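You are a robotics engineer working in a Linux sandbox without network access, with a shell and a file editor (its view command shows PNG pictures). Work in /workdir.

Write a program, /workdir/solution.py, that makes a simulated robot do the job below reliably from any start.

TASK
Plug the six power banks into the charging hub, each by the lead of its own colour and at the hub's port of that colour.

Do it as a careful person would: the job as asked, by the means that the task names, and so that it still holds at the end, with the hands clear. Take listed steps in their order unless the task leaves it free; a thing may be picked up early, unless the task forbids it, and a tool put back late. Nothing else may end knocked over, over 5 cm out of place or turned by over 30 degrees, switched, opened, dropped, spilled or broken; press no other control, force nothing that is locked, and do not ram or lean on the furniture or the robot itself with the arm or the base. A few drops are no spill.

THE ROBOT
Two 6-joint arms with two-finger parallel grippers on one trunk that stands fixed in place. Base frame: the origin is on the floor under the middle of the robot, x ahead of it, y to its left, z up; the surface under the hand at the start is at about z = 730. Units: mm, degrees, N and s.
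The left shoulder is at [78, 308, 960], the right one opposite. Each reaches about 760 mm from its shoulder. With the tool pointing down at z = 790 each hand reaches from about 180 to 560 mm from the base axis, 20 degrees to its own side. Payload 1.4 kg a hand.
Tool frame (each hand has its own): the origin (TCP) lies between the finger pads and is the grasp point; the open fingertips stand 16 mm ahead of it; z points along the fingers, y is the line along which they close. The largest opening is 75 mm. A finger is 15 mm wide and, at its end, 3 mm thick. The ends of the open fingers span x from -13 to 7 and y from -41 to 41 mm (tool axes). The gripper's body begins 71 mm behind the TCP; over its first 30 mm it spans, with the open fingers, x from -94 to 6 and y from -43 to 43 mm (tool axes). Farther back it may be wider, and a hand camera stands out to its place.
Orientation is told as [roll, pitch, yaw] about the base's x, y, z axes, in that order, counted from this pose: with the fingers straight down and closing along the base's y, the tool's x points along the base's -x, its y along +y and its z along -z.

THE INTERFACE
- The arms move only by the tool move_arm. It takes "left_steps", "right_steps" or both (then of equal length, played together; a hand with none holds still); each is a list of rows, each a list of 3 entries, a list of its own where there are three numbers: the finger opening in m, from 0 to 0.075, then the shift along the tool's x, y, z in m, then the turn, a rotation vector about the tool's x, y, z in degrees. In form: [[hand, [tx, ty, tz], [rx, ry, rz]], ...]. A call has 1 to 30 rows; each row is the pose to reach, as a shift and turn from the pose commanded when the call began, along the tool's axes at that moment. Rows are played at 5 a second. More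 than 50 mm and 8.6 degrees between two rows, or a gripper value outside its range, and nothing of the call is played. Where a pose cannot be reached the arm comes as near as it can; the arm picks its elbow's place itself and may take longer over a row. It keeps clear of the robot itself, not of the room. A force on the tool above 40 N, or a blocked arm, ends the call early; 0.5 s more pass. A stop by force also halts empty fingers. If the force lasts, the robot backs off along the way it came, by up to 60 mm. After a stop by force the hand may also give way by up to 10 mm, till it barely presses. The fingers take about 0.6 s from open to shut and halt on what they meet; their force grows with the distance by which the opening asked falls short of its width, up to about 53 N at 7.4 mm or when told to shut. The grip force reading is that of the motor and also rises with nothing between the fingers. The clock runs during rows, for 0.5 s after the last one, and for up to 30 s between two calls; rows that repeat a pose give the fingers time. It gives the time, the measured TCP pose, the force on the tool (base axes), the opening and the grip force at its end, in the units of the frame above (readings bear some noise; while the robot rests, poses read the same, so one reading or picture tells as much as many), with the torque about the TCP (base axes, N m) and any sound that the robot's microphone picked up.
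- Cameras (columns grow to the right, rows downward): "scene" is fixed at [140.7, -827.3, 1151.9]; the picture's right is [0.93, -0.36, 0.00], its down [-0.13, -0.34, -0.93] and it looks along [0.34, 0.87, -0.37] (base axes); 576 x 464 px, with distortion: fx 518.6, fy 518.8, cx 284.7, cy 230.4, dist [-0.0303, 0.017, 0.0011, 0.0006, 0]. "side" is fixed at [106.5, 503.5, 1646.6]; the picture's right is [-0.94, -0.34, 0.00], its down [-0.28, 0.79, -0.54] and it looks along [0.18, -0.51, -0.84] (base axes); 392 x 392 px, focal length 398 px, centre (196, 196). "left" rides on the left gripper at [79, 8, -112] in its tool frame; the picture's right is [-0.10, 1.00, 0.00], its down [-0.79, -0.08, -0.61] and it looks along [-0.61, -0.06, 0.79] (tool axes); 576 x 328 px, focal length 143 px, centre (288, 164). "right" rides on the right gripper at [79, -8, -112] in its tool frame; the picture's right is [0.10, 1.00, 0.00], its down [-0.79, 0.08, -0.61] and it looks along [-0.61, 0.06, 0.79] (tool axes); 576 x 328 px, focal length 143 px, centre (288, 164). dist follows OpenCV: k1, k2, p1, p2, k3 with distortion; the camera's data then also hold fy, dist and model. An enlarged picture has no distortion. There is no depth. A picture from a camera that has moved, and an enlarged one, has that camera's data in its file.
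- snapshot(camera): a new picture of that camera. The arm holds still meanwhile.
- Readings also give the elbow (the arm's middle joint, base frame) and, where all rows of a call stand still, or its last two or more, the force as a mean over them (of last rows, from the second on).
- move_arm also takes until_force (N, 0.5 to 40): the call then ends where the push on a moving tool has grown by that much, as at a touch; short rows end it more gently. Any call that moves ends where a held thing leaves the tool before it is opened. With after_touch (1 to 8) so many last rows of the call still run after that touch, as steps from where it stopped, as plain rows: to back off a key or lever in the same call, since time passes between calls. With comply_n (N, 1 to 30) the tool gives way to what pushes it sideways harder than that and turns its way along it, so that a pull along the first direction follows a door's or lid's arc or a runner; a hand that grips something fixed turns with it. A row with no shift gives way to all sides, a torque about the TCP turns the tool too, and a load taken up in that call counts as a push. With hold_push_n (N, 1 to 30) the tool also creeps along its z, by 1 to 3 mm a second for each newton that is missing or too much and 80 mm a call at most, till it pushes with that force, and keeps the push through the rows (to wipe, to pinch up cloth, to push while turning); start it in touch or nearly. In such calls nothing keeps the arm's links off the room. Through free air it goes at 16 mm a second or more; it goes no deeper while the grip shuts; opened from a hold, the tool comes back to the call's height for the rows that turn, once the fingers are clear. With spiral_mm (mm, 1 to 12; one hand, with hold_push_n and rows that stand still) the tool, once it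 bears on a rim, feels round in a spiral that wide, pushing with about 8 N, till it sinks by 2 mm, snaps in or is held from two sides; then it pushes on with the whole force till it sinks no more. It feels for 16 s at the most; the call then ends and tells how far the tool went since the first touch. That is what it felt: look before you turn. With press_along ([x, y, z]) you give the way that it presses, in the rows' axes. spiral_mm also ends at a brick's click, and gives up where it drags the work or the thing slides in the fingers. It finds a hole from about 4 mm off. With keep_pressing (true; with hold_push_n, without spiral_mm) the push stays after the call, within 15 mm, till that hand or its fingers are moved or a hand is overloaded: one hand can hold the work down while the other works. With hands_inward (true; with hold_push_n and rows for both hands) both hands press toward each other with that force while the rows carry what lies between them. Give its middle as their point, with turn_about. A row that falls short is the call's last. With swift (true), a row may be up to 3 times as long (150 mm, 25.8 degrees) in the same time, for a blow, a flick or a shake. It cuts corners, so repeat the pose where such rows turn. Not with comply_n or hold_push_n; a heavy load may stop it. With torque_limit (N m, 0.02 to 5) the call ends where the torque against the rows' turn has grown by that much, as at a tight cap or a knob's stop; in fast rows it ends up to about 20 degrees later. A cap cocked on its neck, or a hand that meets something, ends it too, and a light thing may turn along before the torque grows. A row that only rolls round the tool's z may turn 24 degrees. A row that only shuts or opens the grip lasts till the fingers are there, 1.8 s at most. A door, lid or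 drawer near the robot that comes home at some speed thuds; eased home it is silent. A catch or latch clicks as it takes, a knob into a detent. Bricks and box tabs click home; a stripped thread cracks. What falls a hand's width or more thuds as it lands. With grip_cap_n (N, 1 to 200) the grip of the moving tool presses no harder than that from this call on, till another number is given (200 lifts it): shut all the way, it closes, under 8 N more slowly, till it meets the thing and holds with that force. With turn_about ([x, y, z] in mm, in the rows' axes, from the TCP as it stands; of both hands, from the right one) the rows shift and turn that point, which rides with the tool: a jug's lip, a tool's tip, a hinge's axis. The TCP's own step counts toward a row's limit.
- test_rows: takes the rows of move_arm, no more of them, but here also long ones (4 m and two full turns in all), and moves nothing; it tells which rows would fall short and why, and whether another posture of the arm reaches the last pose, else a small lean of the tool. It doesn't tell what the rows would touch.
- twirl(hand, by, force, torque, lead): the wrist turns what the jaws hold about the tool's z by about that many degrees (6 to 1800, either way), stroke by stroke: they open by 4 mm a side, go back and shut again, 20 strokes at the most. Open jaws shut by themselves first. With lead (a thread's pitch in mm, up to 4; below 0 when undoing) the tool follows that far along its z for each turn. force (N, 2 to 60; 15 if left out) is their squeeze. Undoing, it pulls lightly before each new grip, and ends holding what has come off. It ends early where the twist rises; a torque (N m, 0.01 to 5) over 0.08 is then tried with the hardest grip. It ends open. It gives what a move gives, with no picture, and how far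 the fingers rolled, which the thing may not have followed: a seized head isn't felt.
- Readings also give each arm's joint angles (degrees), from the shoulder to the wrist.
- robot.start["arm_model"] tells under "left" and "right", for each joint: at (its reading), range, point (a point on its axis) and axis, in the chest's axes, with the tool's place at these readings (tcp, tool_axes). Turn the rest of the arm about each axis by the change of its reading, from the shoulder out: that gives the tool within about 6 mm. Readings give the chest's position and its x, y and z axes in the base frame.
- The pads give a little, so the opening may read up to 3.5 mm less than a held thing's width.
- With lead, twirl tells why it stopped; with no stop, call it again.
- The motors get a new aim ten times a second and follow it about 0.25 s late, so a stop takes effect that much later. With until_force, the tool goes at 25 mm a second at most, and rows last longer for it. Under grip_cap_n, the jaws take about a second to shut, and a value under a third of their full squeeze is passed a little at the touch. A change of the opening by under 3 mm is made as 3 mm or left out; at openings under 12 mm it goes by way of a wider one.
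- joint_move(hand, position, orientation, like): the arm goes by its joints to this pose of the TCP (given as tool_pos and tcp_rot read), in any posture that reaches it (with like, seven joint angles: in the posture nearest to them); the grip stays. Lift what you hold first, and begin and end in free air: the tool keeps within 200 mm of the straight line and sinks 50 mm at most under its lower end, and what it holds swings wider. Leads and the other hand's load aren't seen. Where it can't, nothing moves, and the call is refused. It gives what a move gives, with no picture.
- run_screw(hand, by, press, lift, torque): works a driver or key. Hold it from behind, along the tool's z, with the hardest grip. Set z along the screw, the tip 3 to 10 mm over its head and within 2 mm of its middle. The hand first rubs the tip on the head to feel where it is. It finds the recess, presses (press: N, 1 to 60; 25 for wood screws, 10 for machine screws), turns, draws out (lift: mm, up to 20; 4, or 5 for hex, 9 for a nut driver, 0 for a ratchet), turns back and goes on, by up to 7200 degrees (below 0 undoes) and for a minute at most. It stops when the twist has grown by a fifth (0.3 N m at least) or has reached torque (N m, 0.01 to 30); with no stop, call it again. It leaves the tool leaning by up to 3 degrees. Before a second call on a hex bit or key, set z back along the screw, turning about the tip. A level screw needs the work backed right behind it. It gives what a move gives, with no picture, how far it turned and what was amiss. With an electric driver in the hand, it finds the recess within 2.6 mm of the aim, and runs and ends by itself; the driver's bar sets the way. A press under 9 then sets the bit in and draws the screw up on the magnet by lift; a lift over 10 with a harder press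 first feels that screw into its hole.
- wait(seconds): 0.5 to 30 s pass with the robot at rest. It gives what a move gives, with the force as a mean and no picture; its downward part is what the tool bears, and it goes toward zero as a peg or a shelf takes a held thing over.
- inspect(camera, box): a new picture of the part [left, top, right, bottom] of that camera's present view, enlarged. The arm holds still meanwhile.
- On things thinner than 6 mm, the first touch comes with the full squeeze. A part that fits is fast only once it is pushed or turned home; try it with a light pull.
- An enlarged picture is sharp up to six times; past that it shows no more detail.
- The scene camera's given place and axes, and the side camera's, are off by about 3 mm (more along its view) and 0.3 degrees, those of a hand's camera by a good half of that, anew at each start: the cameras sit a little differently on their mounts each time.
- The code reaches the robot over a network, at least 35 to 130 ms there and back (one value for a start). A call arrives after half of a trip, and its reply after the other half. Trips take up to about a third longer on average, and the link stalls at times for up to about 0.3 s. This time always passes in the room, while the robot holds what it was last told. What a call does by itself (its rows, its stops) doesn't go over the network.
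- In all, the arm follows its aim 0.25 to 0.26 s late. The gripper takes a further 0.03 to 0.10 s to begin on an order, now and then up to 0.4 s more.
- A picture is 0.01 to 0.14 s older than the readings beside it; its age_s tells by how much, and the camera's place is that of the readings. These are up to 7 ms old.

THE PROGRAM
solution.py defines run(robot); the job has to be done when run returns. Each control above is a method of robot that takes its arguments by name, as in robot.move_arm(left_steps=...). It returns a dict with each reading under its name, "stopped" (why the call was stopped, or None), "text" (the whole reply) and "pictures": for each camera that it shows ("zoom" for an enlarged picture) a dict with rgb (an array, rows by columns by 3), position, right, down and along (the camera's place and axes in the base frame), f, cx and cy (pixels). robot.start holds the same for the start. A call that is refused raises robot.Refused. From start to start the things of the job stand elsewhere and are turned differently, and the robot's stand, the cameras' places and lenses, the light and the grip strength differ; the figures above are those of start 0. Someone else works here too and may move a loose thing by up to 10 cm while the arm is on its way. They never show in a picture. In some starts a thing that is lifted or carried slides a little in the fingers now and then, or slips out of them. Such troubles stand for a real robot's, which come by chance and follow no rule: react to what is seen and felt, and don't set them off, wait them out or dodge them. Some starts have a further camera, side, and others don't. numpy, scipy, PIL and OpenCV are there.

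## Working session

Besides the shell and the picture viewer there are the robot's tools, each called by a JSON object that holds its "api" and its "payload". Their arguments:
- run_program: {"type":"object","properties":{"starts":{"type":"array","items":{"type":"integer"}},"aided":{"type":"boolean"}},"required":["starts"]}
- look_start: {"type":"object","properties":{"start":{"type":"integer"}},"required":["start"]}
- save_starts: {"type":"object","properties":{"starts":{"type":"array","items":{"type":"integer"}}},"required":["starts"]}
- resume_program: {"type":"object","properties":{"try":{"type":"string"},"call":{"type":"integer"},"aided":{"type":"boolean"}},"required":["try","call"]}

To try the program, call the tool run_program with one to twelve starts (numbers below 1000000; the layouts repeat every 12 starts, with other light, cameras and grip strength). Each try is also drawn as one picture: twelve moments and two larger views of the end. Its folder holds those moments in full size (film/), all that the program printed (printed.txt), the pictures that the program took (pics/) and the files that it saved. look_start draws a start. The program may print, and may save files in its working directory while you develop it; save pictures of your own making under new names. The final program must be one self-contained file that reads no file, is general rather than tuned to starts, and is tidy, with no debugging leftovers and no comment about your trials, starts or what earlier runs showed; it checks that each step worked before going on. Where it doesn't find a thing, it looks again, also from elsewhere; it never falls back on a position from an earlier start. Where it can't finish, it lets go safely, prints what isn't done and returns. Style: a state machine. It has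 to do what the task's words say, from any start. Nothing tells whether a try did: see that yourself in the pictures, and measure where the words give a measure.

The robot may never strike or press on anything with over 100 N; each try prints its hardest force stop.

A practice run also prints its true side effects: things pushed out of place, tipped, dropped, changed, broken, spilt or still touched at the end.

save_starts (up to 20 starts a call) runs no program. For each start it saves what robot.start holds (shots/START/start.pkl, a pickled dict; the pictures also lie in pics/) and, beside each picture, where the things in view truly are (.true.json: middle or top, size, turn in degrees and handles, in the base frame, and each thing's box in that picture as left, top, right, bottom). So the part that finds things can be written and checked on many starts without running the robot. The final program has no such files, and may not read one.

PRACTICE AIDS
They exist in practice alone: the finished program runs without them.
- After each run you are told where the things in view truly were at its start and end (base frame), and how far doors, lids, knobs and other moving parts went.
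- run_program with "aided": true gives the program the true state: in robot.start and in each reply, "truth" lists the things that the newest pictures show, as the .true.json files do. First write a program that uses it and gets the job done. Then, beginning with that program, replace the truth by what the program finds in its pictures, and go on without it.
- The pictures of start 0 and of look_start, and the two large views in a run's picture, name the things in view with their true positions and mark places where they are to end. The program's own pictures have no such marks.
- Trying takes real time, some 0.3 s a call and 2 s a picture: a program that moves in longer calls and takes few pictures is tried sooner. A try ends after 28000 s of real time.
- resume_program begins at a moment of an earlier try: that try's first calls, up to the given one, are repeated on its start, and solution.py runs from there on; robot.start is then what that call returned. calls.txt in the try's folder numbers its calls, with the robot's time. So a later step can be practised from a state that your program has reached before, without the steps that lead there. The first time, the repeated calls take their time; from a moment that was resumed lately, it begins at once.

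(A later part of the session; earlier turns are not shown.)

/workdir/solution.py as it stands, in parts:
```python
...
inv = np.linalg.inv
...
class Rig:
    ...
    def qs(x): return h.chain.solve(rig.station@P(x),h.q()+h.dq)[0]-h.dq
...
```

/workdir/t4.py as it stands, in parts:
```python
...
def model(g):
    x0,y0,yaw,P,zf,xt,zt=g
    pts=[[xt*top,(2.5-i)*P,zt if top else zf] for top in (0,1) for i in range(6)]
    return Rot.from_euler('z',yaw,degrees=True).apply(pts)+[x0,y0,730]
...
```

```bash
cd /workdir && python3 -c "
import pickle,numpy as np
np.set_printoptions(suppress=True,precision=2,linewidth=150)
S=pickle.load(open('shots/0/start.pkl','rb'))
print(S.keys())
for s in ('left','right'):
    m=S['arm_model'][s]
    for k in m: print(s,k,np.array(m[k]).tolist())
p=S['pictures']['right']; print({k:v for k,v in p.items() if k!='rgb'})
"; ls runs runs/009_start0; cat runs/009_start0/printed.txt | cut -c1-220 | tail -30
```

```text
dict_keys(['stopped', 'text', 't', 'left_tool_pos', 'left_tcp_rot', 'left_ft_force', 'left_wrist_torque', 'left_finger_gap', 'left_finger_force', 'left_joint angles', 'left_elbow', 'right_tool_pos', 'right_tcp_rot', 'right_ft_force', 'right_wrist_torque', 'right_finger_gap', 'right_finger_force', 'right_joint angles', 'right_elbow', 'chest position', 'chest axes', 'pictures', 'arm_model'])
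left at [-24.71, 5.54, 0.0, 101.53, 72.64, 90.5, -24.48]
left range [[-148.0, 173.0], [-88.0, 118.0], [0.0, 0.0], [2.0, 175.0], [-88.0, 88.0], [2.0, 178.0], [-118.0, 118.0]]
left point [[60.0, 300.0, -40.9], [78.2, 308.3, 0.0], [78.2, 308.3, 0.0], [101.3, 319.0, 262.8], [330.1, 424.3, 248.2], [366.3, 440.9, 174.4], [330.4, 424.8, 138.9]]
left axis [[0.0, 0.0, -1.0], [-0.418, 0.9084, 0.0], [0.0, 0.0, 0.0], [-0.418, 0.9084, 0.0], [-0.418, 0.9084, 0.0], [0.9084, 0.418, 0.0052], [-0.001, -0.0101, 0.9999]]
left slides [False, False, False, False, False, False, False]
left tcp [286.6, 425.9, 7.9]
left tool_axes [[-1.0, -0.0041, -0.0011], [-0.0041, 0.9999, 0.0101], [0.001, 0.0101, -0.9999]]
right at [19.05, 17.58, 0.0, 86.8, 75.3, 89.62, 19.1]
right range [[-148.0, 173.0], [-88.0, 118.0], [0.0, 0.0], [2.0, 175.0], [-88.0, 88.0], [2.0, 178.0], [-118.0, 118.0]]
right point [[60.0, -300.0, -40.9], [78.9, -293.4, 0.0], [78.9, -293.4, 0.0], [154.3, -267.4, 251.7], [392.7, -185.1, 248.9], [430.4, -172.1, 175.2], [393.2, -184.7, 139.7]]
right axis [[0.0, 0.0, 1.0], [-0.3264, 0.9452, 0.0], [0.0, 0.0, 0.0], [-0.3264, 0.9452, 0.0], [-0.3264, 0.9452, 0.0], [-0.9452, -0.3264, -0.0056], [0.0031, 0.008, -1.0]]
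right slides [False, False, False, False, False, False, False]
right tcp [349.6, -183.6, 8.5]
right tool_axes [[-1.0, 0.0007, -0.0031], [0.0007, 1.0, 0.008], [0.0031, 0.008, -1.0]]
{'position': array([ 270.8, -191.9, 1080.1]), 'right': array([-0.1 ,  1.  ,  0.01]), 'down': array([0.78, 0.07, 0.62]), 'along': array([ 0.61,  0.06, -0.79]), 'f': 143.0, 'cx': 288.0, 'cy': 164.0, 'age_s': 0.024}
runs:
002_start7
003_start0
004_start0
005_start0
006_start0
007_start0
008_start0
009_start0

runs/009_start0:
calls.txt
film
film.png
k.pkl
pics
printed.txt
solution.py
tip [ -5.1 -54.4  31.6] [ 0.1  0.  -0.1] F [-1.8 -0.5 -0.1] [ 0.01 -0.01 -0.04] 14.7 48.0 None {}
     [ 0.2 -0.2 -0.9 -1.8 -0.3  0. ] [-0.03  0.27  0.91  0.55  0.02  0.01]
tip [ -1.  -54.6  31.4] [ 0.1  0.  -0.2] F [-3.  -0.3  1.1] [-0.03 -0.03 -0.05] 14.7 49.9 None {}
     [ 0.2 -0.1 -0.9 -1.7 -0.3  0.1] [0.06 0.23 0.8  0.49 0.03 0.01]
tip [  1.7 -54.5  31.4] [ 0.1  0.  -0.2] F [-2.5 -0.5 -0.1] [ 0.02 -0.02  0.  ] 14.7 51.9 None {}
     [ 0.1 -0.1 -0.8 -1.6 -0.3  0. ] [ 0.08  0.25  0.93  0.57 -0.03 -0.02]
tip [  4.2 -54.3  32.5] [ 0.1 -0.1 -0.1] F [-2.7 -0.3 -1.4] [-0.04  0.02 -0.01] 14.7 53.9 None {}
     [ 0.1 -0.7 -0.7 -3.7  0.1  0.3] [ 0.35  0.65  1.12  0.63 -0.1  -0.01]
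tip [  5.4 -54.3  32.8] [ 0.1 -0.1  0. ] F [-4.6  0.1 -0.8] [-0.03  0.02 -0.03] 14.7 55.8 None {}
     [-0.2 -0.7 -1.5 -5.5  0.6  0.2] [ 0.61  1.03  1.92  1.1  -0.19  0.02]
tip [  6.4 -54.1  32.9] [0.1 0.2 0. ] F [-5.9 -0.9 -1.3] [-0.01  0.08 -0.02] 14.7 57.7 None {}
     [-0.3 -1.1 -1.7 -7.8  1.1  0.3] [ 0.93  1.38  2.26  1.28 -0.35  0.04]
tip [  8.  -53.9  33.4] [ 0.2  0.3 -0. ] F [-7.5 -0.6 -1.7] [-0.01  0.12 -0.01] 14.7 59.5 None {}
     [-0.5 -1.4 -2.1 -9.7  1.7  0.2] [ 0.96  1.98  3.06  1.71 -0.37  0.02]
tip [  9.5 -53.8  33.6] [0.1 0.6 0. ] F [-8.9 -0.8 -0.7] [-0.03  0.07 -0.01] 14.7 61.6 None {}
     [ -0.8  -1.9  -2.6 -12.9   2.3   0.3] [ 1.5   1.98  3.85  2.26 -0.52  0.03]
tip [ 11.5 -53.8  34. ] [0.5 0.5 0.3] F [-13.4  -1.4  -0.3] [-0.01  0.09 -0.03] 14.7 63.4 None {}
     [ -0.9  -2.2  -3.6 -15.4   3.5   0.4] [ 1.58  2.92  5.54  3.23 -0.57  0.02]
tip [  4.8 -52.9  32. ] [0.4 2.5 0.7] F [-0.8  0.2 -0.5] [-0.02  0.06  0.02] 14.7 66.0 stopped in row 6 (right hand): the arm was blocked; the commanded pose is now the measured one {'stops so far': 1, 'stopped in row 6 
     [ -1.5  -2.6  -4.4 -21.3   4.8   0.2] [ 2.16  3.38  6.94  4.14 -0.77 -0.03]
K [np.float64(70.0), np.float64(73.0), np.float64(93.7), np.float64(11.0), np.float64(8.1), np.float64(-6.4)]
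refine 8 med 0.1 moved [-0.24 -0.87 -0.09] dq [-1.26  0.49  3.04 -0.43  2.19  3.36]
tip [  4.5 -53.5  31.6] [0.6 3.  1. ] F [-0.8  0.2 -0.5] [-0.02  0.06  0.02] 14.7 66.0 stopped in row 6 (right hand): the arm was blocked; the commanded pose is now the measured one {'stops so far': 1, 'stopped in row 6 
l go [-3.8 89.5 89.3] err [-0.3 -2.6  5.2] [-0.3 -0.8  0.2] [-1.3  0.3  1.3] 0.0  67.6
```

```bash
mkdir -p /workdir/src && cd /workdir && cat > src/a_geom.py <<'EOF'
import cv2
import numpy as np
from numpy.linalg import inv, norm
from scipy.optimize import least_squares
from scipy.spatial.transform import Rotation


def turn(vector):
    return Rotation.from_rotvec(vector, degrees=True).as_matrix()


def turn_of(T):
    return Rotation.from_matrix(T[:3, :3]).as_rotvec(degrees=True)


def euler(roll=0.0, pitch=0.0, yaw=0.0):
    return Rotation.from_euler('xyz', [roll, pitch, yaw], degrees=True).as_matrix()


def angles(T):
    return Rotation.from_matrix(T[:3, :3]).as_euler('xyz', degrees=True)


def pose(place=(0, 0, 0), axes=None):
    T = np.eye(4)
    T[:3, 3] = place
    if axes is not None:
        T[:3, :3] = axes
    return T


def carry(T, points):
    return np.asarray(points) @ T[:3, :3].T + T[:3, 3]


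def tool(place, tilt, yaw=0.0, roll=0.0):
    """A tool pose whose fingers point down, and forward by tilt degrees."""
    return pose(place, euler(roll, 0, yaw) @ euler(0, -tilt) @ np.diag([-1.0, 1.0, -1.0]))


def between(A, B, share):
    return pose(A[:3, 3] + share * (B[:3, 3] - A[:3, 3]), turn(share * turn_of(B @ inv(A))) @ A[:3, :3])


def wrap(degrees, period=360):
    return (degrees + period / 2) % period - period / 2


class Chain:
    """The kinematics of one arm, in the base frame."""
    JOINTS = [0, 1, 3, 4, 5, 6]

    def __init__(self, model, chest):
        self.zero = np.array(model['at'])[self.JOINTS]
        self.limits = np.array(model['range'])[self.JOINTS]
        self.points = carry(chest, np.array(model['point'])[self.JOINTS])
        axes = np.array(model['axis'])[self.JOINTS] @ chest[:3, :3].T
        self.axes = axes / norm(axes, axis=1, keepdims=True)
        self.home = chest @ pose(model['tcp'], Rotation.from_matrix(np.transpose(model['tool_axes'])).as_matrix())

    def links(self, q):
        """The tool's pose, and each joint's axis and a point on it."""
        T, axes, points = np.eye(4), [], []
        for R, axis, point in zip(turn(self.axes * (q - self.zero)[:, None]), self.axes, self.points):
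            axes.append(T[:3, :3] @ axis)
            points.append(carry(T, point))
            T = T @ pose(point - R @ point, R)
        return T @ self.home, np.array(axes), np.array(points)

    def forward(self, q):
        return self.links(q)[0]

    def solve(self, goal, q):
        """The joint angles near q that come closest to the goal, and by how much they miss it."""
        for _ in range(30):
            T, axes, points = self.links(q)
            error = np.r_[goal[:3, 3] - T[:3, 3], 4 * turn_of(goal @ inv(T))]
            if norm(error) < 0.005:
                break
            J = np.r_[np.radians(np.cross(axes, T[:3, 3] - points).T), 4 * axes.T]
            step = np.linalg.solve(J.T @ J + 0.02 * np.eye(6), J.T @ error)
            q = np.clip(q + step * min(1, 20 / abs(step).max()), *self.limits.T)
        return q, norm(error)
EOF
cat > x1.py <<'EOF'
import pickle
def run(robot):
    np.set_printoptions(suppress=True,precision=2,linewidth=170)
    s=robot.start; side='right'
    ch=Chain(s['arm_model'][side],pose(s['chest position'],np.array(s['chest axes']).T))
    def getq(r):
        T=tool(r[side+'_tool_pos'],0); T[:3,:3]=euler(*r[side+'_tcp_rot'])@T[:3,:3]
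        return ch.solve(T,np.array(r[side+'_joint angles'])[ch.JOINTS])[0]
    st=dict(q=getq(s),aim=getq(s)); log=[]
    def drive(qs):
        A=inv(ch.forward(st['aim']))
        rows=[[0.03,list((A@ch.forward(q))[:3,3]/1000),list(turn_of(A@ch.forward(q)))] for q in qs]
        r=robot.move_arm(**{side+'_steps':rows}); st['aim']=qs[-1]; st['q']=getq(r)
        T,ax,pt=ch.links(st['q'])
        tau=np.cross(ax,T[:3,3]-pt)@np.array(r[side+'_ft_force'])/1000+ax@np.array(r[side+'_wrist_torque'])
        log.append((st['aim'].copy(),st['q'].copy(),tau,r['t'],np.array(r[side+'_joint angles'])[ch.JOINTS]))
    def go(T,n=10):
        q=ch.solve(T,st['q'])[0]
        drive([st['aim']+(q-st['aim'])*k/n for k in range(1,n+1)]); return q
    band=np.array([.25,.25,.8,1.7,.4,.4])
    for T in (tool([480,-150,800],30),tool([480,30,800],30)):
        q0=go(T,12)
        # all joints sweep up and down together in small steps
        for u in np.r_[np.linspace(0,2,5),np.linspace(2,-2,21),np.linspace(-2,2,21)]:
            drive([q0+u*band])
        # one joint at a time
        for j in range(6):
            for u in (0,-1,-1.5,-2,0,1,1.5,2):
                a=st['aim'].copy(); a[j]=q0[j]+u*band[j]; drive([a])
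    pickle.dump(log,open('log.pkl','wb'))
EOF
cat src/a_geom.py x1.py > solution.py
```

```text
(no output)
```

{"api": "run_program", "payload": {"starts": [0,5]}}

```text
start 0: the program ran to its end; ended at 172 s after 192 calls; force stops 0; side effects: none; picture: runs/010_start0/film.png
truly, at the start (base frame, mm): orange lead middle [355.0, 100.0, 732.0]; orange large plug middle [474.0, 134.0, 734.0], turned -64.0 degrees; orange small plug middle [455.0, 173.0, 734.0], turned -64.0 degrees; red lead middle [349.0, 65.0, 732.0]; red large plug middle [472.0, 85.0, 734.0], turned -91.0 degrees; red small plug middle [471.0, 41.0, 734.0], turned -91.0 degrees; blue lead middle [361.0, 6.0, 732.0]; blue large plug middle [473.0, -48.0, 734.0], turned -105.0 degrees; blue small plug middle [484.0, -5.0, 734.0], turned -105.0 degrees; yellow lead middle [329.0, -140.0, 732.0]; yellow large plug middle [453.0, -140.0, 734.0], turned -100.0 degrees; yellow small plug middle [445.0, -183.0, 734.0], turned -100.0 degrees; purple lead middle [292.0, -216.0, 732.0]; purple large plug middle [400.0, -277.0, 734.0], turned -109.0 degrees; purple small plug middle [414.0, -236.0, 734.0], turned -109.0 degrees; green lead middle [317.0, -361.0, 732.0]
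truly, at the end (base frame, mm): orange lead middle [355.0, 100.0, 732.0]; orange large plug middle [474.0, 134.0, 734.0], turned -64.0 degrees; orange small plug middle [455.0, 173.0, 734.0], turned -64.0 degrees; red lead middle [349.0, 65.0, 732.0]; red large plug middle [472.0, 85.0, 734.0], turned -91.0 degrees; red small plug middle [471.0, 41.0, 734.0], turned -91.0 degrees; blue lead middle [361.0, 6.0, 732.0]; blue large plug middle [473.0, -48.0, 734.0], turned -105.0 degrees; blue small plug middle [484.0, -5.0, 734.0], turned -105.0 degrees; yellow lead middle [329.0, -140.0, 732.0]; yellow large plug middle [453.0, -140.0, 734.0], turned -100.0 degrees; yellow small plug middle [445.0, -183.0, 734.0], turned -100.0 degrees; purple lead middle [292.0, -216.0, 732.0]; purple large plug middle [400.0, -277.0, 734.0], turned -109.0 degrees; purple small plug middle [414.0, -236.0, 734.0], turned -109.0 degrees; green lead middle [317.0, -361.0, 732.0]

start 5: the program ran to its end; ended at 155 s after 192 calls; force stops 0; side effects: none; picture: runs/010_start5/film.png
truly, at the start (base frame, mm): orange lead middle [239.0, 294.0, 732.0]; orange large plug middle [361.0, 270.0, 734.0], turned -91.0 degrees; orange small plug middle [361.0, 314.0, 734.0], turned -91.0 degrees; red lead middle [288.0, 166.0, 732.0]; red large plug middle [396.0, 227.0, 734.0], turned -71.0 degrees; red small plug middle [410.0, 186.0, 734.0], turned -71.0 degrees; blue lead middle [368.0, 87.0, 732.0]; blue large plug middle [489.0, 60.0, 734.0], turned -92.0 degrees; blue small plug middle [491.0, 104.0, 734.0], turned -92.0 degrees; yellow lead middle [326.0, 16.0, 732.0]; yellow large plug middle [450.0, 6.0, 734.0], turned -105.0 degrees; yellow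 small plug middle [439.0, -36.0, 734.0], turned -105.0 degrees; purple lead middle [344.0, -177.0, 734.0]; purple large plug middle [460.0, -136.0, 734.0], turned -64.0 degrees; purple small plug middle [440.0, -97.0, 734.0], turned -62.0 degrees; green lead middle [270.0, -218.0, 732.0]
truly, at the end (base frame, mm): orange lead middle [239.0, 294.0, 732.0]; orange large plug middle [361.0, 270.0, 734.0], turned -91.0 degrees; orange small plug middle [361.0, 314.0, 734.0], turned -91.0 degrees; red lead middle [288.0, 166.0, 732.0]; red large plug middle [396.0, 227.0, 734.0], turned -71.0 degrees; red small plug middle [410.0, 186.0, 734.0], turned -71.0 degrees; blue lead middle [368.0, 87.0, 732.0]; blue large plug middle [489.0, 60.0, 734.0], turned -92.0 degrees; blue small plug middle [491.0, 104.0, 734.0], turned -92.0 degrees; yellow lead middle [326.0, 16.0, 732.0]; yellow large plug middle [450.0, 6.0, 734.0], turned -105.0 degrees; yellow small plug middle [439.0, -36.0, 734.0], turned -105.0 degrees; purple lead middle [344.0, -177.0, 734.0]; purple large plug middle [460.0, -136.0, 734.0], turned -64.0 degrees; purple small plug middle [440.0, -97.0, 734.0], turned -62.0 degrees; green lead middle [270.0, -218.0, 732.0]
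```

```bash
cd /workdir && python3 -c "import matplotlib; print(matplotlib.__version__)"; cat > plot.py <<'EOF'
import numpy as np, cv2
def panels(series, cols, w=330, h=240, name='v/m.png'):
    """series: list of (title, [(x,y),...])"""
    rows=(len(series)+cols-1)//cols
    im=np.full((rows*h,cols*w,3),255,np.uint8)
    C=[(200,0,0),(0,0,200),(0,150,0),(150,0,150),(0,150,150),(100,100,0)]
    for i,(t,L) in enumerate(series):
        ox,oy=(i%cols)*w,(i//cols)*h
        X=np.concatenate([l[0] for l in L]);Y=np.concatenate([l[1] for l in L])
        x0,x1,y0,y1=X.min(),X.max()+1e-9,Y.min(),Y.max()+1e-9
        P=lambda x,y:(int(ox+10+(x-x0)/(x1-x0)*(w-20)),int(oy+h-10-(y-y0)/(y1-y0)*(h-40)))
        cv2.rectangle(im,(ox,oy),(ox+w-1,oy+h-1),(180,180,180))
        if y0<0<y1: cv2.line(im,P(x0,0),P(x1,0),(210,210,210))
        for (x,y),c in zip(L,C*5):
            for k in range(len(x)):
                cv2.circle(im,P(x[k],y[k]),2,c,-1)
                if k: cv2.line(im,P(x[k-1],y[k-1]),P(x[k],y[k]),c)
        cv2.putText(im,'%s x%.2f..%.2f y%.2f..%.2f'%(t,x0,x1,y0,y1),(ox+4,oy+14),0,0.38,(0,0,0))
    cv2.imwrite(name,im)
EOF
python3 -c "
import pickle,numpy as np
from plot import panels
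np.set_printoptions(suppress=True,precision=2,linewidth=150)
S=[]
for f in ('runs/010_start0','runs/010_start5'):
    L=pickle.load(open(f+'/log.pkl','rb'))
    A,Q,T=[np.array([l[k] for l in L]) for k in range(3)]
    print(np.abs(Q-np.array([l[4] for l in L])).max(0), np.abs(Q-np.array([l[4] for l in L])).mean(0))
    for j in range(6):
        S.append(('J%d'%j,[(A[o+1:o+96,j]-A[o,j],Q[o+1:o+96,j]-A[o,j]) for o in (0,96)]))
        print(j,np.polyfit(np.radians(A[1:96,j]-Q[1:96,j]),T[1:96,j],1),np.polyfit(np.radians(A[97:,j]-Q[97:,j]),T[97:,j],1))
panels(S,4)
"
```

```text
[0.09 0.11 0.17 0.2  0.15 0.11] [0.03 0.03 0.06 0.06 0.04 0.04]
0 [-33.48  -0.02] [-18.69   0.04]
1 [-20.79   0.12] [-21.77   0.2 ]
2 [-75.99   0.05] [-28.95  -0.15]
3 [-13.84   0.07] [-25.81   0.17]
4 [7.46 0.02] [-1.43 -0.  ]
5 [-1.11 -0.01] [-1.71 -0.  ]
[0.08 0.13 0.22 0.21 0.13 0.1 ] [0.03 0.04 0.05 0.06 0.04 0.04]
0 [-15.74   0.03] [-37.05   0.06]
1 [-20.71   0.07] [-17.66   0.13]
2 [-93.36   0.01] [-8.46 -0.05]
3 [-10.08   0.08] [-13.38   0.08]
4 [0.06 0.  ] [6.25 0.  ]
5 [-0.95 -0.01] [-5.87  0.  ]Traceback (most recent call last):
  File "<string>", line 1, in <module>
    import matplotlib; print(matplotlib.__version__)
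    ^^^^^^^^^^^^^^^^^
ModuleNotFoundError: No module named 'matplotlib'
```

View /workdir/v/m.png

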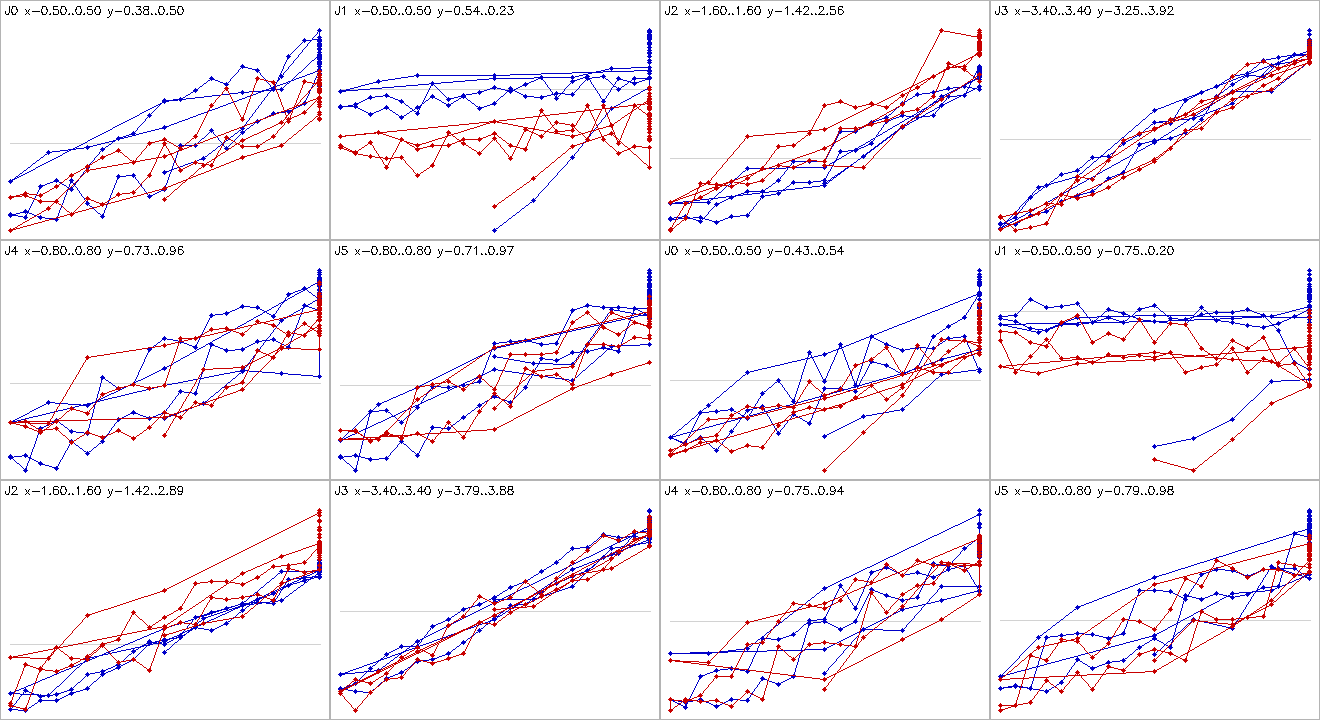

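```bash
cd /workdir && python3 -c "
import pickle,numpy as np
from plot import panels
np.set_printoptions(suppress=True,precision=2,linewidth=150)
S=[]
L=pickle.load(open('runs/010_start0/log.pkl','rb'))
A,Q,T,t,R=[np.array([l[k] for l in L]) for k in range(5)]
n=np.arange(96)
for j in range(6):
    S.append(('J%d'%j,[(n,A[:96,j]-A[0,j]),(n,Q[:96,j]-A[0,j]),(n,R[:96,j]-A[0,j]),(n,A[:96,j]-A[0,j]+np.degrees(T[:96,j]/[80,80,80,10,10,10][j]))]))
panels(S,2,w=700,h=300)
print(np.diff(t)[:20])
"; head -5 runs/010_start0/calls.txt | cut -c1-300
```

```text
[0.9 0.8 0.9 0.8 0.9 0.8 0.9 0.8 0.9 0.9 0.8 1.1 0.8 0.9 0.8 0.9 0.9 0.8 0.9 0.8]
1 3.1 s move_arm
2 4.0 s move_arm
3 4.8 s move_arm
4 5.7 s move_arm
5 6.5 s move_arm
```

View /workdir/v/m.png

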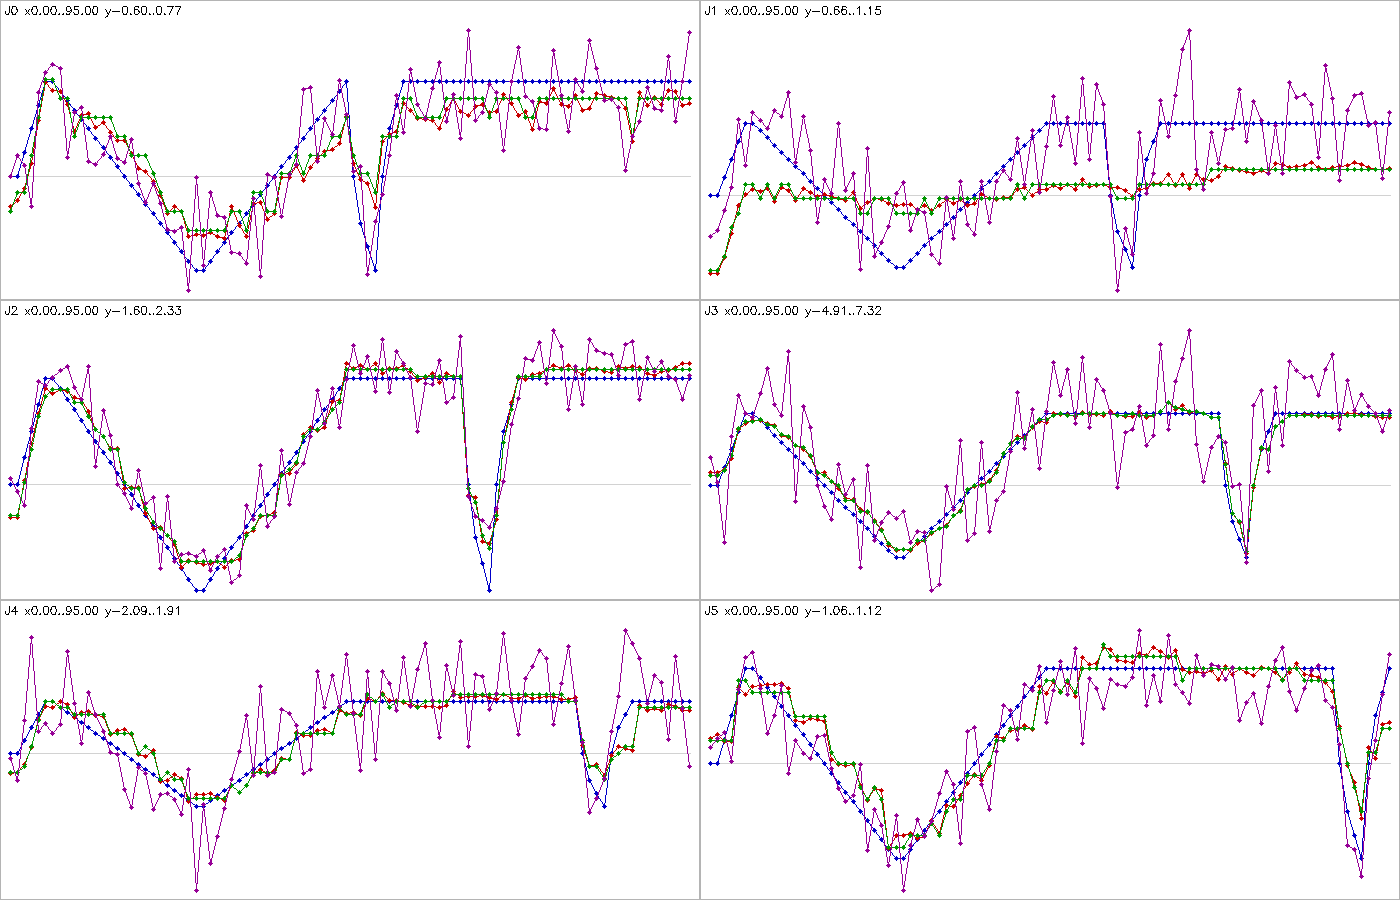

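```bash
cd /workdir && cat > x1.py <<'EOF'
import pickle
def run(robot):
    np.set_printoptions(suppress=True,precision=1,linewidth=170,floatmode='fixed')
    s=robot.start; side='right'
    ch=Chain(s['arm_model'][side],pose(s['chest position'],np.array(s['chest axes']).T))
    def getT(r):
        T=tool(r[side+'_tool_pos'],0); T[:3,:3]=euler(*r[side+'_tcp_rot'])@T[:3,:3]; return T
    st=dict(T=getT(s),aim=getT(s))
    def drive(B,n,hold):
        A=st['aim']; Ts=[inv(A)@between(A,B,min(k/n,1)) for k in range(1,n+hold+1)]
        r=robot.move_arm(**{side+'_steps':[[0.03,list(D[:3,3]/1000),list(turn_of(D))] for D in Ts]}); st['aim']=B; st['T']=getT(r); st['r']=r
    rng=np.random.default_rng(1)
    for n,hold in ((1,0),(1,3),(4,0),(4,3)):
        print('n,hold',n,hold)
        for y in (-150,30):
            drive(tool([440,y,840],30),10,0)
            for G in (tool([500,y,790],30),tool([502,y,790],30),tool([502,y+1,789],30),tool([503,y+1,790],30)):
                out=[]
                for it in range(5):
                    if it==0 and G[0,3]==500: drive(G,6,hold)
                    else:
                        A=st['aim']; E=st['T']
                        drive(pose(A[:3,3]+0.8*(G[:3,3]-E[:3,3]),turn(0.5*turn_of(G@inv(E)))@A[:3,:3]),n,hold)
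                    out.append(str(st['T'][:3,3]-G[:3,3]))
                print(' '.join(out),turn_of(st['T']@inv(G)),'slack',st['aim'][:3,3]-G[:3,3],np.array(st['r']['right_ft_force']))
EOF
cat src/a_geom.py x1.py > solution.py
```

```text
(no output)
```

{"api": "run_program", "payload": {"starts": [0]}}

```text
start 0: the program ran to its end; ended at 261 s after 168 calls; force stops 0; side effects: none; picture: runs/011_start0/film.png
truly, at the start (base frame, mm): orange lead middle [355.0, 100.0, 732.0]; orange large plug middle [474.0, 134.0, 734.0], turned -64.0 degrees; orange small plug middle [455.0, 173.0, 734.0], turned -64.0 degrees; red lead middle [349.0, 65.0, 732.0]; red large plug middle [472.0, 85.0, 734.0], turned -91.0 degrees; red small plug middle [471.0, 41.0, 734.0], turned -91.0 degrees; blue lead middle [361.0, 6.0, 732.0]; blue large plug middle [473.0, -48.0, 734.0], turned -105.0 degrees; blue small plug middle [484.0, -5.0, 734.0], turned -105.0 degrees; yellow lead middle [329.0, -140.0, 732.0]; yellow large plug middle [453.0, -140.0, 734.0], turned -100.0 degrees; yellow small plug middle [445.0, -183.0, 734.0], turned -100.0 degrees; purple lead middle [292.0, -216.0, 732.0]; purple large plug middle [400.0, -277.0, 734.0], turned -109.0 degrees; purple small plug middle [414.0, -236.0, 734.0], turned -109.0 degrees; green lead middle [317.0, -361.0, 732.0]
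truly, at the end (base frame, mm): orange lead middle [355.0, 100.0, 732.0]; orange large plug middle [474.0, 134.0, 734.0], turned -64.0 degrees; orange small plug middle [455.0, 173.0, 734.0], turned -64.0 degrees; red lead middle [349.0, 65.0, 732.0]; red large plug middle [472.0, 85.0, 734.0], turned -91.0 degrees; red small plug middle [471.0, 41.0, 734.0], turned -91.0 degrees; blue lead middle [361.0, 6.0, 732.0]; blue large plug middle [473.0, -48.0, 734.0], turned -105.0 degrees; blue small plug middle [484.0, -5.0, 734.0], turned -105.0 degrees; yellow lead middle [329.0, -140.0, 732.0]; yellow large plug middle [453.0, -140.0, 734.0], turned -100.0 degrees; yellow small plug middle [445.0, -183.0, 734.0], turned -100.0 degrees; purple lead middle [292.0, -216.0, 732.0]; purple large plug middle [400.0, -277.0, 734.0], turned -109.0 degrees; purple small plug middle [414.0, -236.0, 734.0], turned -109.0 degrees; green lead middle [317.0, -361.0, 732.0]
 -1.5  0.6]
[ 0.2 -0.7  0.7] [ 0.5 -1.2  1.3] [-0.2 -0.5  0.3] [ 0.7  0.9 -0.3] [-0.3 -0.4 -2.3] [-0.1  0.3 -0.0] slack [-0.9 -1.9 -4.4] [0.6 1.6 0.3]
[-1.6 -0.5 -3.3] [-0.6 -0.3 -2.9] [-1.1 -0.4 -1.9] [0.9 0.7 2.0] [0.8 0.8 1.9] [-0.0 -0.0 -0.1] slack [ 1.1 -1.2  2.1] [ 1.9  1.9 -1.2]
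n,hold 4 0
[-3.8  0.3  1.8] [ 0.3 -0.7  0.3] [2.7 0.4 0.8] [ 1.3  1.2 -2.1] [ 0.8  0.3 -2.3] [ 0.3 -0.2  0.2] slack [-0.4 -1.0 -0.6] [ 1.3  0.2 -0.8]
[-1.9  0.0 -2.2] [-2.4 -0.6 -1.1] [0.0 0.4 1.9] [0.7 0.1 2.0] [1.3 0.3 1.6] [ 0.2 -0.1  0.1] slack [ 1.4 -1.1  0.7] [-0.4  0.2  0.8]
[1.6 0.1 2.4] [ 0.9 -0.2  0.9] [-0.1 -1.1  0.1] [-0.6 -0.1 -0.3] [-0.5  0.0 -0.2] [ 0.0 -0.2  0.0] slack [-1.0 -0.5 -2.8] [-0.4 -1.0  0.3]
[-1.1 -0.1 -1.1] [-0.2 -0.4 -0.7] [ 0.1  0.4 -0.1] [ 0.2  0.2 -0.2] [ 0.3  0.2 -0.2] [-0.1  0.1 -0.0] slack [-0.0 -0.6 -1.2] [-1.5 -1.7 -0.4]
[0.2 2.1 4.1] [1.0 1.1 3.4] [0.1 0.0 0.4] [-0.7 -0.3 -2.1] [-1.3  0.0 -1.5] [-0.2  0.5  0.2] slack [-0.5 -2.3 -4.6] [-1.4 -1.3  0.0]
[-0.3  1.0  0.9] [-0.2  0.9  0.6] [-0.2  0.8  0.5] [-0.1  0.1 -0.4] [ 0.7 -0.8 -0.9] [-0.2 -0.1 -0.1] slack [ 0.8 -4.6 -4.7] [0.5 2.0 0.5]
[ 0.2 -1.3 -0.1] [ 0.5 -1.0 -1.3] [-1.4 -0.8 -0.1] [-0.1 -1.3  0.3] [2.3 1.4 1.4] [ 0.2 -0.4  0.0] slack [ 0.9 -0.6 -2.8] [-0.2  0.7 -0.1]
[-0.6 -0.9 -2.9] [-1.1 -1.4 -2.3] [ 0.2 -0.2  1.1] [1.1 1.1 3.0] [0.6 0.5 1.3] [ 0.0 -0.0  0.0] slack [-0.8 -0.6 -3.3] [ 2.1  1.4 -0.6]
n,hold 4 3
[-2.4  0.1  2.0] [-1.4  0.5  0.0] [0.4 0.2 0.6] [1.4 0.5 0.6] [2.1 0.5 0.7] [ 0.2 -0.4 -0.1] slack [ 1.6 -1.0 -2.6] [-0.6 -0.2  0.9]
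[0.0 0.2 0.0] [0.1 0.2 0.0] [0.1 0.1 0.0] [-0.7 -0.3 -0.6] [-0.2 -0.3 -0.2] [0.1 0.2 0.2] slack [-0.1 -1.6 -2.6] [-2.5 -0.5  0.4]
[ 0.3 -1.2  0.8] [-0.6  0.1  0.1] [-0.6 -0.2 -1.3] [ 1.6  0.7 -0.2] [ 1.1 -0.2 -0.5] [-0.0 -0.1 -0.2] slack [-0.5 -1.1 -1.8] [ 0.1 -0.5  0.2]
[ 0.0 -0.4 -1.5] [-0.7 -0.3 -1.6] [-1.7 -1.1 -1.9] [-1.9 -0.4 -1.1] [ 0.0 -0.4  0.2] [-0.2  0.2  0.0] slack [1.9 0.8 3.3] [-0.6  1.0 -0.1]
[-0.5  1.4  4.0] [0.3 0.2 1.9] [0.2 0.3 1.6] [-0.8 -0.6 -1.6] [ 0.1  0.5 -1.1] [-0.0  0.2  0.1] slack [ 0.6 -1.0 -4.7] [-2.2 -1.4  0.6]
[ 0.0  1.5 -1.1] [ 0.6 -0.8 -1.1] [ 0.5 -0.7 -1.0] [-0.2 -0.6 -1.2] [-1.3 -0.7 -0.8] [-0.1  0.2  0.1] slack [-0.6 -1.0 -0.3] [-1.5 -2.2  0.5]
[ 0.1 -0.1  3.2] [0.3 0.7 3.3] [1.2 1.0 2.2] [0.5 0.7 0.5] [ 0.3 -0.3 -1.2] [ 0.1 -0.0  0.1] slack [-1.2 -2.4 -6.8] [0.2 1.2 0.2]
[-0.6 -0.5 -2.2] [-1.8 -1.0 -1.2] [0.4 0.1 1.0] [ 0.1  0.4 -0.1] [ 0.2  0.4 -0.1] [-0.2  0.1  0.0] slack [-0.1 -1.4 -4.1] [-2.7 -2.7  0.8]
```

```bash
cd /workdir && cat $(ls -d runs/* | tail -1)/printed.txt
```

```text
n,hold 1 0
[-3.7  0.4  1.7] [0.5 0.4 0.8] [3.2 1.0 1.8] [3.1 0.7 1.5] [ 0.3 -0.4 -1.0] [ 0.1 -0.2  0.4] slack [-2.5 -2.0 -4.6] [-0.4 -0.2 -0.1]
[-1.7 -0.4 -1.1] [-2.6 -0.7 -0.7] [-1.8 -0.2 -0.4] [0.8 0.6 0.0] [2.6 0.5 0.9] [ 0.2 -0.3  0.1] slack [ 1.1 -1.1 -2.1] [ 2.4  1.6 -0.9]
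[ 0.2 -0.1 -0.5] [ 0.3 -0.4 -0.4] [ 0.2 -0.4 -0.5] [-0.5  0.3 -0.4] [ 0.1 -1.6 -0.3] [ 0.1  0.1 -0.2] slack [-1.1 -1.2 -1.2] [ 1.6  1.4 -0.4]
[-1.2 -0.1 -1.5] [-1.4 -0.1 -1.4] [-0.9 -0.5 -0.5] [0.5 0.5 1.4] [0.7 0.2 1.4] [ 0.1  0.1 -0.2] slack [1.0 0.2 0.5] [-1.5  0.2  0.7]
[-0.8  0.8  4.4] [-0.1  1.2  0.4] [1.0 0.3 0.9] [ 0.0  0.0 -0.3] [ 0.1  0.0 -0.3] [0.2 0.2 0.2] slack [-0.1 -1.8 -4.3] [-2.9 -1.9 -0.3]
[-1.6 -0.1 -0.3] [0.4 0.8 0.7] [-0.4  0.7 -0.2] [-0.1  0.4  0.1] [-0.1  0.3 -0.1] [-0.1  0.3  0.1] slack [ 0.8 -3.3 -4.3] [ 0.5 -0.1  0.2]
[-0.2 -0.8 -3.6] [-0.9 -1.4 -4.5] [-0.5 -1.1 -1.2] [1.0 0.1 2.1] [ 0.8 -0.2  2.1] [-0.2 -0.2 -0.2] slack [ 1.4 -1.2  1.7] [-1.6 -1.5  0.0]
[ 1.0 -0.4  1.1] [ 0.4 -0.8  1.9] [-0.1  0.0  2.0] [1.4 1.6 2.3] [-1.4 -1.0 -3.5] [-0.1  0.2  0.1] slack [-1.6 -1.3 -6.0] [0.3 1.1 1.3]
n,hold 1 3
[-2.9  0.6  1.4] [-1.3 -0.4  0.8] [ 0.2 -0.5 -0.3] [4.5 0.9 1.1] [ 0.7 -0.2 -1.2] [-0.1 -0.1  0.0] slack [-0.4 -0.5 -2.4] [-0.2 -0.1  0.2]
[-1.4 -0.3 -1.1] [-0.9 -0.2 -0.2] [0.2 0.4 0.9] [0.3 0.4 1.0] [0.4 0.4 0.9] [-0.1 -0.1  0.0] slack [ 0.1 -0.6 -1.9] [-2.0 -1.3  0.3]
[1.3 0.7 1.6] [1.3 0.5 1.3] [-1.3 -0.6 -0.9] [-0.5 -0.4 -1.0] [-0.5 -0.4 -1.1] [0.2 0.2 0.1] slack [-0.9 -1.2 -3.2] [-1.4 -0.6 -0.9]
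[-2.1 -0.6 -1.8] [ 0.2 -0.2  0.0] [ 0.3 -0.1  0.1] [0.3 0.1 0.1] [0.3 0.1 0.1] [-0.1  0.0 -0.1] slack [ 0.4 -0.3 -1.3] [-1.5  0.0  0.7]
[0.3 2.0 3.4] [1.1 1.3 3.6] [-0.7  0.1 -0.5] [-0.7  0.0 -0.6] [-0.7  0.0 -0.6] [0.2 0.1 0.1] slack [ 0.0 -2.7 -4.7] [-0.4 -0.3  0.0]
[-1.4 -0.4 -0.3] [ 0.7  0.4 -0.3] [ 0.1  0.3 -0.3] [ 0.3  0.0 -0.3] [ 0.4 -0.1 -0.3] [ 0.0 -0.1  0.1] slack [ 0.4 -3.0 -3.3] [-2.8 -1.5  0.6]
[ 0.2 -0.7  0.7] [ 0.5 -1.2  1.3] [-0.2 -0.5  0.3] [ 0.7  0.9 -0.3] [-0.3 -0.4 -2.3] [-0.1  0.3 -0.0] slack [-0.9 -1.9 -4.4] [0.6 1.6 0.3]
[-1.6 -0.5 -3.3] [-0.6 -0.3 -2.9] [-1.1 -0.4 -1.9] [0.9 0.7 2.0] [0.8 0.8 1.9] [-0.0 -0.0 -0.1] slack [ 1.1 -1.2  2.1] [ 1.9  1.9 -1.2]
n,hold 4 0
[-3.8  0.3  1.8] [ 0.3 -0.7  0.3] [2.7 0.4 0.8] [ 1.3  1.2 -2.1] [ 0.8  0.3 -2.3] [ 0.3 -0.2  0.2] slack [-0.4 -1.0 -0.6] [ 1.3  0.2 -0.8]
[-1.9  0.0 -2.2] [-2.4 -0.6 -1.1] [0.0 0.4 1.9] [0.7 0.1 2.0] [1.3 0.3 1.6] [ 0.2 -0.1  0.1] slack [ 1.4 -1.1  0.7] [-0.4  0.2  0.8]
[1.6 0.1 2.4] [ 0.9 -0.2  0.9] [-0.1 -1.1  0.1] [-0.6 -0.1 -0.3] [-0.5  0.0 -0.2] [ 0.0 -0.2  0.0] slack [-1.0 -0.5 -2.8] [-0.4 -1.0  0.3]
[-1.1 -0.1 -1.1] [-0.2 -0.4 -0.7] [ 0.1  0.4 -0.1] [ 0.2  0.2 -0.2] [ 0.3  0.2 -0.2] [-0.1  0.1 -0.0] slack [-0.0 -0.6 -1.2] [-1.5 -1.7 -0.4]
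[0.2 2.1 4.1] [1.0 1.1 3.4] [0.1 0.0 0.4] [-0.7 -0.3 -2.1] [-1.3  0.0 -1.5] [-0.2  0.5  0.2] slack [-0.5 -2.3 -4.6] [-1.4 -1.3  0.0]
[-0.3  1.0  0.9] [-0.2  0.9  0.6] [-0.2  0.8  0.5] [-0.1  0.1 -0.4] [ 0.7 -0.8 -0.9] [-0.2 -0.1 -0.1] slack [ 0.8 -4.6 -4.7] [0.5 2.0 0.5]
[ 0.2 -1.3 -0.1] [ 0.5 -1.0 -1.3] [-1.4 -0.8 -0.1] [-0.1 -1.3  0.3] [2.3 1.4 1.4] [ 0.2 -0.4  0.0] slack [ 0.9 -0.6 -2.8] [-0.2  0.7 -0.1]
[-0.6 -0.9 -2.9] [-1.1 -1.4 -2.3] [ 0.2 -0.2  1.1] [1.1 1.1 3.0] [0.6 0.5 1.3] [ 0.0 -0.0  0.0] slack [-0.8 -0.6 -3.3] [ 2.1  1.4 -0.6]
n,hold 4 3
[-2.4  0.1  2.0] [-1.4  0.5  0.0] [0.4 0.2 0.6] [1.4 0.5 0.6] [2.1 0.5 0.7] [ 0.2 -0.4 -0.1] slack [ 1.6 -1.0 -2.6] [-0.6 -0.2  0.9]
[0.0 0.2 0.0] [0.1 0.2 0.0] [0.1 0.1 0.0] [-0.7 -0.3 -0.6] [-0.2 -0.3 -0.2] [0.1 0.2 0.2] slack [-0.1 -1.6 -2.6] [-2.5 -0.5  0.4]
[ 0.3 -1.2  0.8] [-0.6  0.1  0.1] [-0.6 -0.2 -1.3] [ 1.6  0.7 -0.2] [ 1.1 -0.2 -0.5] [-0.0 -0.1 -0.2] slack [-0.5 -1.1 -1.8] [ 0.1 -0.5  0.2]
[ 0.0 -0.4 -1.5] [-0.7 -0.3 -1.6] [-1.7 -1.1 -1.9] [-1.9 -0.4 -1.1] [ 0.0 -0.4  0.2] [-0.2  0.2  0.0] slack [1.9 0.8 3.3] [-0.6  1.0 -0.1]
[-0.5  1.4  4.0] [0.3 0.2 1.9] [0.2 0.3 1.6] [-0.8 -0.6 -1.6] [ 0.1  0.5 -1.1] [-0.0  0.2  0.1] slack [ 0.6 -1.0 -4.7] [-2.2 -1.4  0.6]
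[ 0.0  1.5 -1.1] [ 0.6 -0.8 -1.1] [ 0.5 -0.7 -1.0] [-0.2 -0.6 -1.2] [-1.3 -0.7 -0.8] [-0.1  0.2  0.1] slack [-0.6 -1.0 -0.3] [-1.5 -2.2  0.5]
[ 0.1 -0.1  3.2] [0.3 0.7 3.3] [1.2 1.0 2.2] [0.5 0.7 0.5] [ 0.3 -0.3 -1.2] [ 0.1 -0.0  0.1] slack [-1.2 -2.4 -6.8] [0.2 1.2 0.2]
[-0.6 -0.5 -2.2] [-1.8 -1.0 -1.2] [0.4 0.1 1.0] [ 0.1  0.4 -0.1] [ 0.2  0.4 -0.1] [-0.2  0.1  0.0] slack [-0.1 -1.4 -4.1] [-2.7 -2.7  0.8]
```

```bash
cd /workdir && cat > x1.py <<'EOF'
import pickle
def run(robot):
    np.set_printoptions(suppress=True,precision=1,linewidth=170,floatmode='fixed')
    s=robot.start; side='right'; f=open('out.txt','w')
    ch=Chain(s['arm_model'][side],pose(s['chest position'],np.array(s['chest axes']).T))
    def getT(r):
        T=tool(r[side+'_tool_pos'],0); T[:3,:3]=euler(*r[side+'_tcp_rot'])@T[:3,:3]; return T
    st=dict(T=getT(s),aim=getT(s),r=s)
    def path(Bs):
        Ts=[inv(st['aim'])@B for B in Bs]
        r=robot.move_arm(**{side+'_steps':[[0.03,list(D[:3,3]/1000),list(turn_of(D))] for D in Ts]}); st['aim']=Bs[-1]; st['T']=getT(r); st['r']=r
    line=lambda A,B,n:[between(A,B,k/n) for k in range(1,n+1)]
    ik=lambda T:ch.solve(T,np.array(st['r'][side+'_joint angles'])[ch.JOINTS])[0]
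    sh=lambda *d:pose(d)
    offs=[(0,0,0),(0,0,0),(0,0,0),(0,.5,0),(0,0,.5),(0,-.5,-.5),(0,1,1),(0,0,0)]
    for y in (-150,30):
        G0=tool([500,y,790],30)
        path(line(st['aim'],G0,10))
        for mode in ('x10/3','x10/8','diag15/4','joint/4','dither8','dither16'):
            out=[]
            for o in offs:
                G=sh(*o)@G0
                if mode[0]=='x':
                    path(line(st['aim'],sh(-12,0,0)@G,2)); path(line(st['aim'],G,int(mode[4:])))
                elif mode[:4]=='diag':
                    path(line(st['aim'],sh(-12,0,9)@G,2)); path(line(st['aim'],G,4))
                elif mode[0]=='j':
                    q=ik(G); d=np.sign(q-ik(sh(-12,0,0)@G))*[.8,1.5,1.5,2,2,2]
                    path(line(st['aim'],ch.forward(q-d),2)); path([ch.forward(q-d*u) for u in (.75,.5,.25,0)])
                else:
                    n=int(mode[6:]); q=ik(G); d=np.array([.5,1.2,-1.0,1.2,1,1])
                    path([ch.forward(q+d*(-1)**k*(1-(k+1)/n)) for k in range(n)])
                out.append(st['T'][:3,3]-G[:3,3])
            print(mode,y,np.mean(out,0),np.std(out,0).round(2).tolist(),' '.join(str(o) for o in out-np.mean(out,0)),file=f)
EOF
cat src/a_geom.py x1.py > solution.py
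```

```text
(no output)
```

{"api": "run_program", "payload": {"starts": [0]}}

```text
start 0: the program ran to its end; ended at 275 s after 162 calls; force stops 0; side effects: none; picture: runs/012_start0/film.png
truly, at the start (base frame, mm): orange lead middle [355.0, 100.0, 732.0]; orange large plug middle [474.0, 134.0, 734.0], turned -64.0 degrees; orange small plug middle [455.0, 173.0, 734.0], turned -64.0 degrees; red lead middle [349.0, 65.0, 732.0]; red large plug middle [472.0, 85.0, 734.0], turned -91.0 degrees; red small plug middle [471.0, 41.0, 734.0], turned -91.0 degrees; blue lead middle [361.0, 6.0, 732.0]; blue large plug middle [473.0, -48.0, 734.0], turned -105.0 degrees; blue small plug middle [484.0, -5.0, 734.0], turned -105.0 degrees; yellow lead middle [329.0, -140.0, 732.0]; yellow large plug middle [453.0, -140.0, 734.0], turned -100.0 degrees; yellow small plug middle [445.0, -183.0, 734.0], turned -100.0 degrees; purple lead middle [292.0, -216.0, 732.0]; purple large plug middle [400.0, -277.0, 734.0], turned -109.0 degrees; purple small plug middle [414.0, -236.0, 734.0], turned -109.0 degrees; green lead middle [317.0, -361.0, 732.0]
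truly, at the end (base frame, mm): orange lead middle [355.0, 100.0, 732.0]; orange large plug middle [474.0, 134.0, 734.0], turned -64.0 degrees; orange small plug middle [455.0, 173.0, 734.0], turned -64.0 degrees; red lead middle [349.0, 65.0, 732.0]; red large plug middle [472.0, 85.0, 734.0], turned -91.0 degrees; red small plug middle [471.0, 41.0, 734.0], turned -91.0 degrees; blue lead middle [361.0, 6.0, 732.0]; blue large plug middle [473.0, -48.0, 734.0], turned -105.0 degrees; blue small plug middle [484.0, -5.0, 734.0], turned -105.0 degrees; yellow lead middle [329.0, -140.0, 732.0]; yellow large plug middle [453.0, -140.0, 734.0], turned -100.0 degrees; yellow small plug middle [445.0, -183.0, 734.0], turned -100.0 degrees; purple lead middle [292.0, -216.0, 732.0]; purple large plug middle [400.0, -277.0, 734.0], turned -109.0 degrees; purple small plug middle [414.0, -236.0, 734.0], turned -109.0 degrees; green lead middle [317.0, -361.0, 732.0]
```

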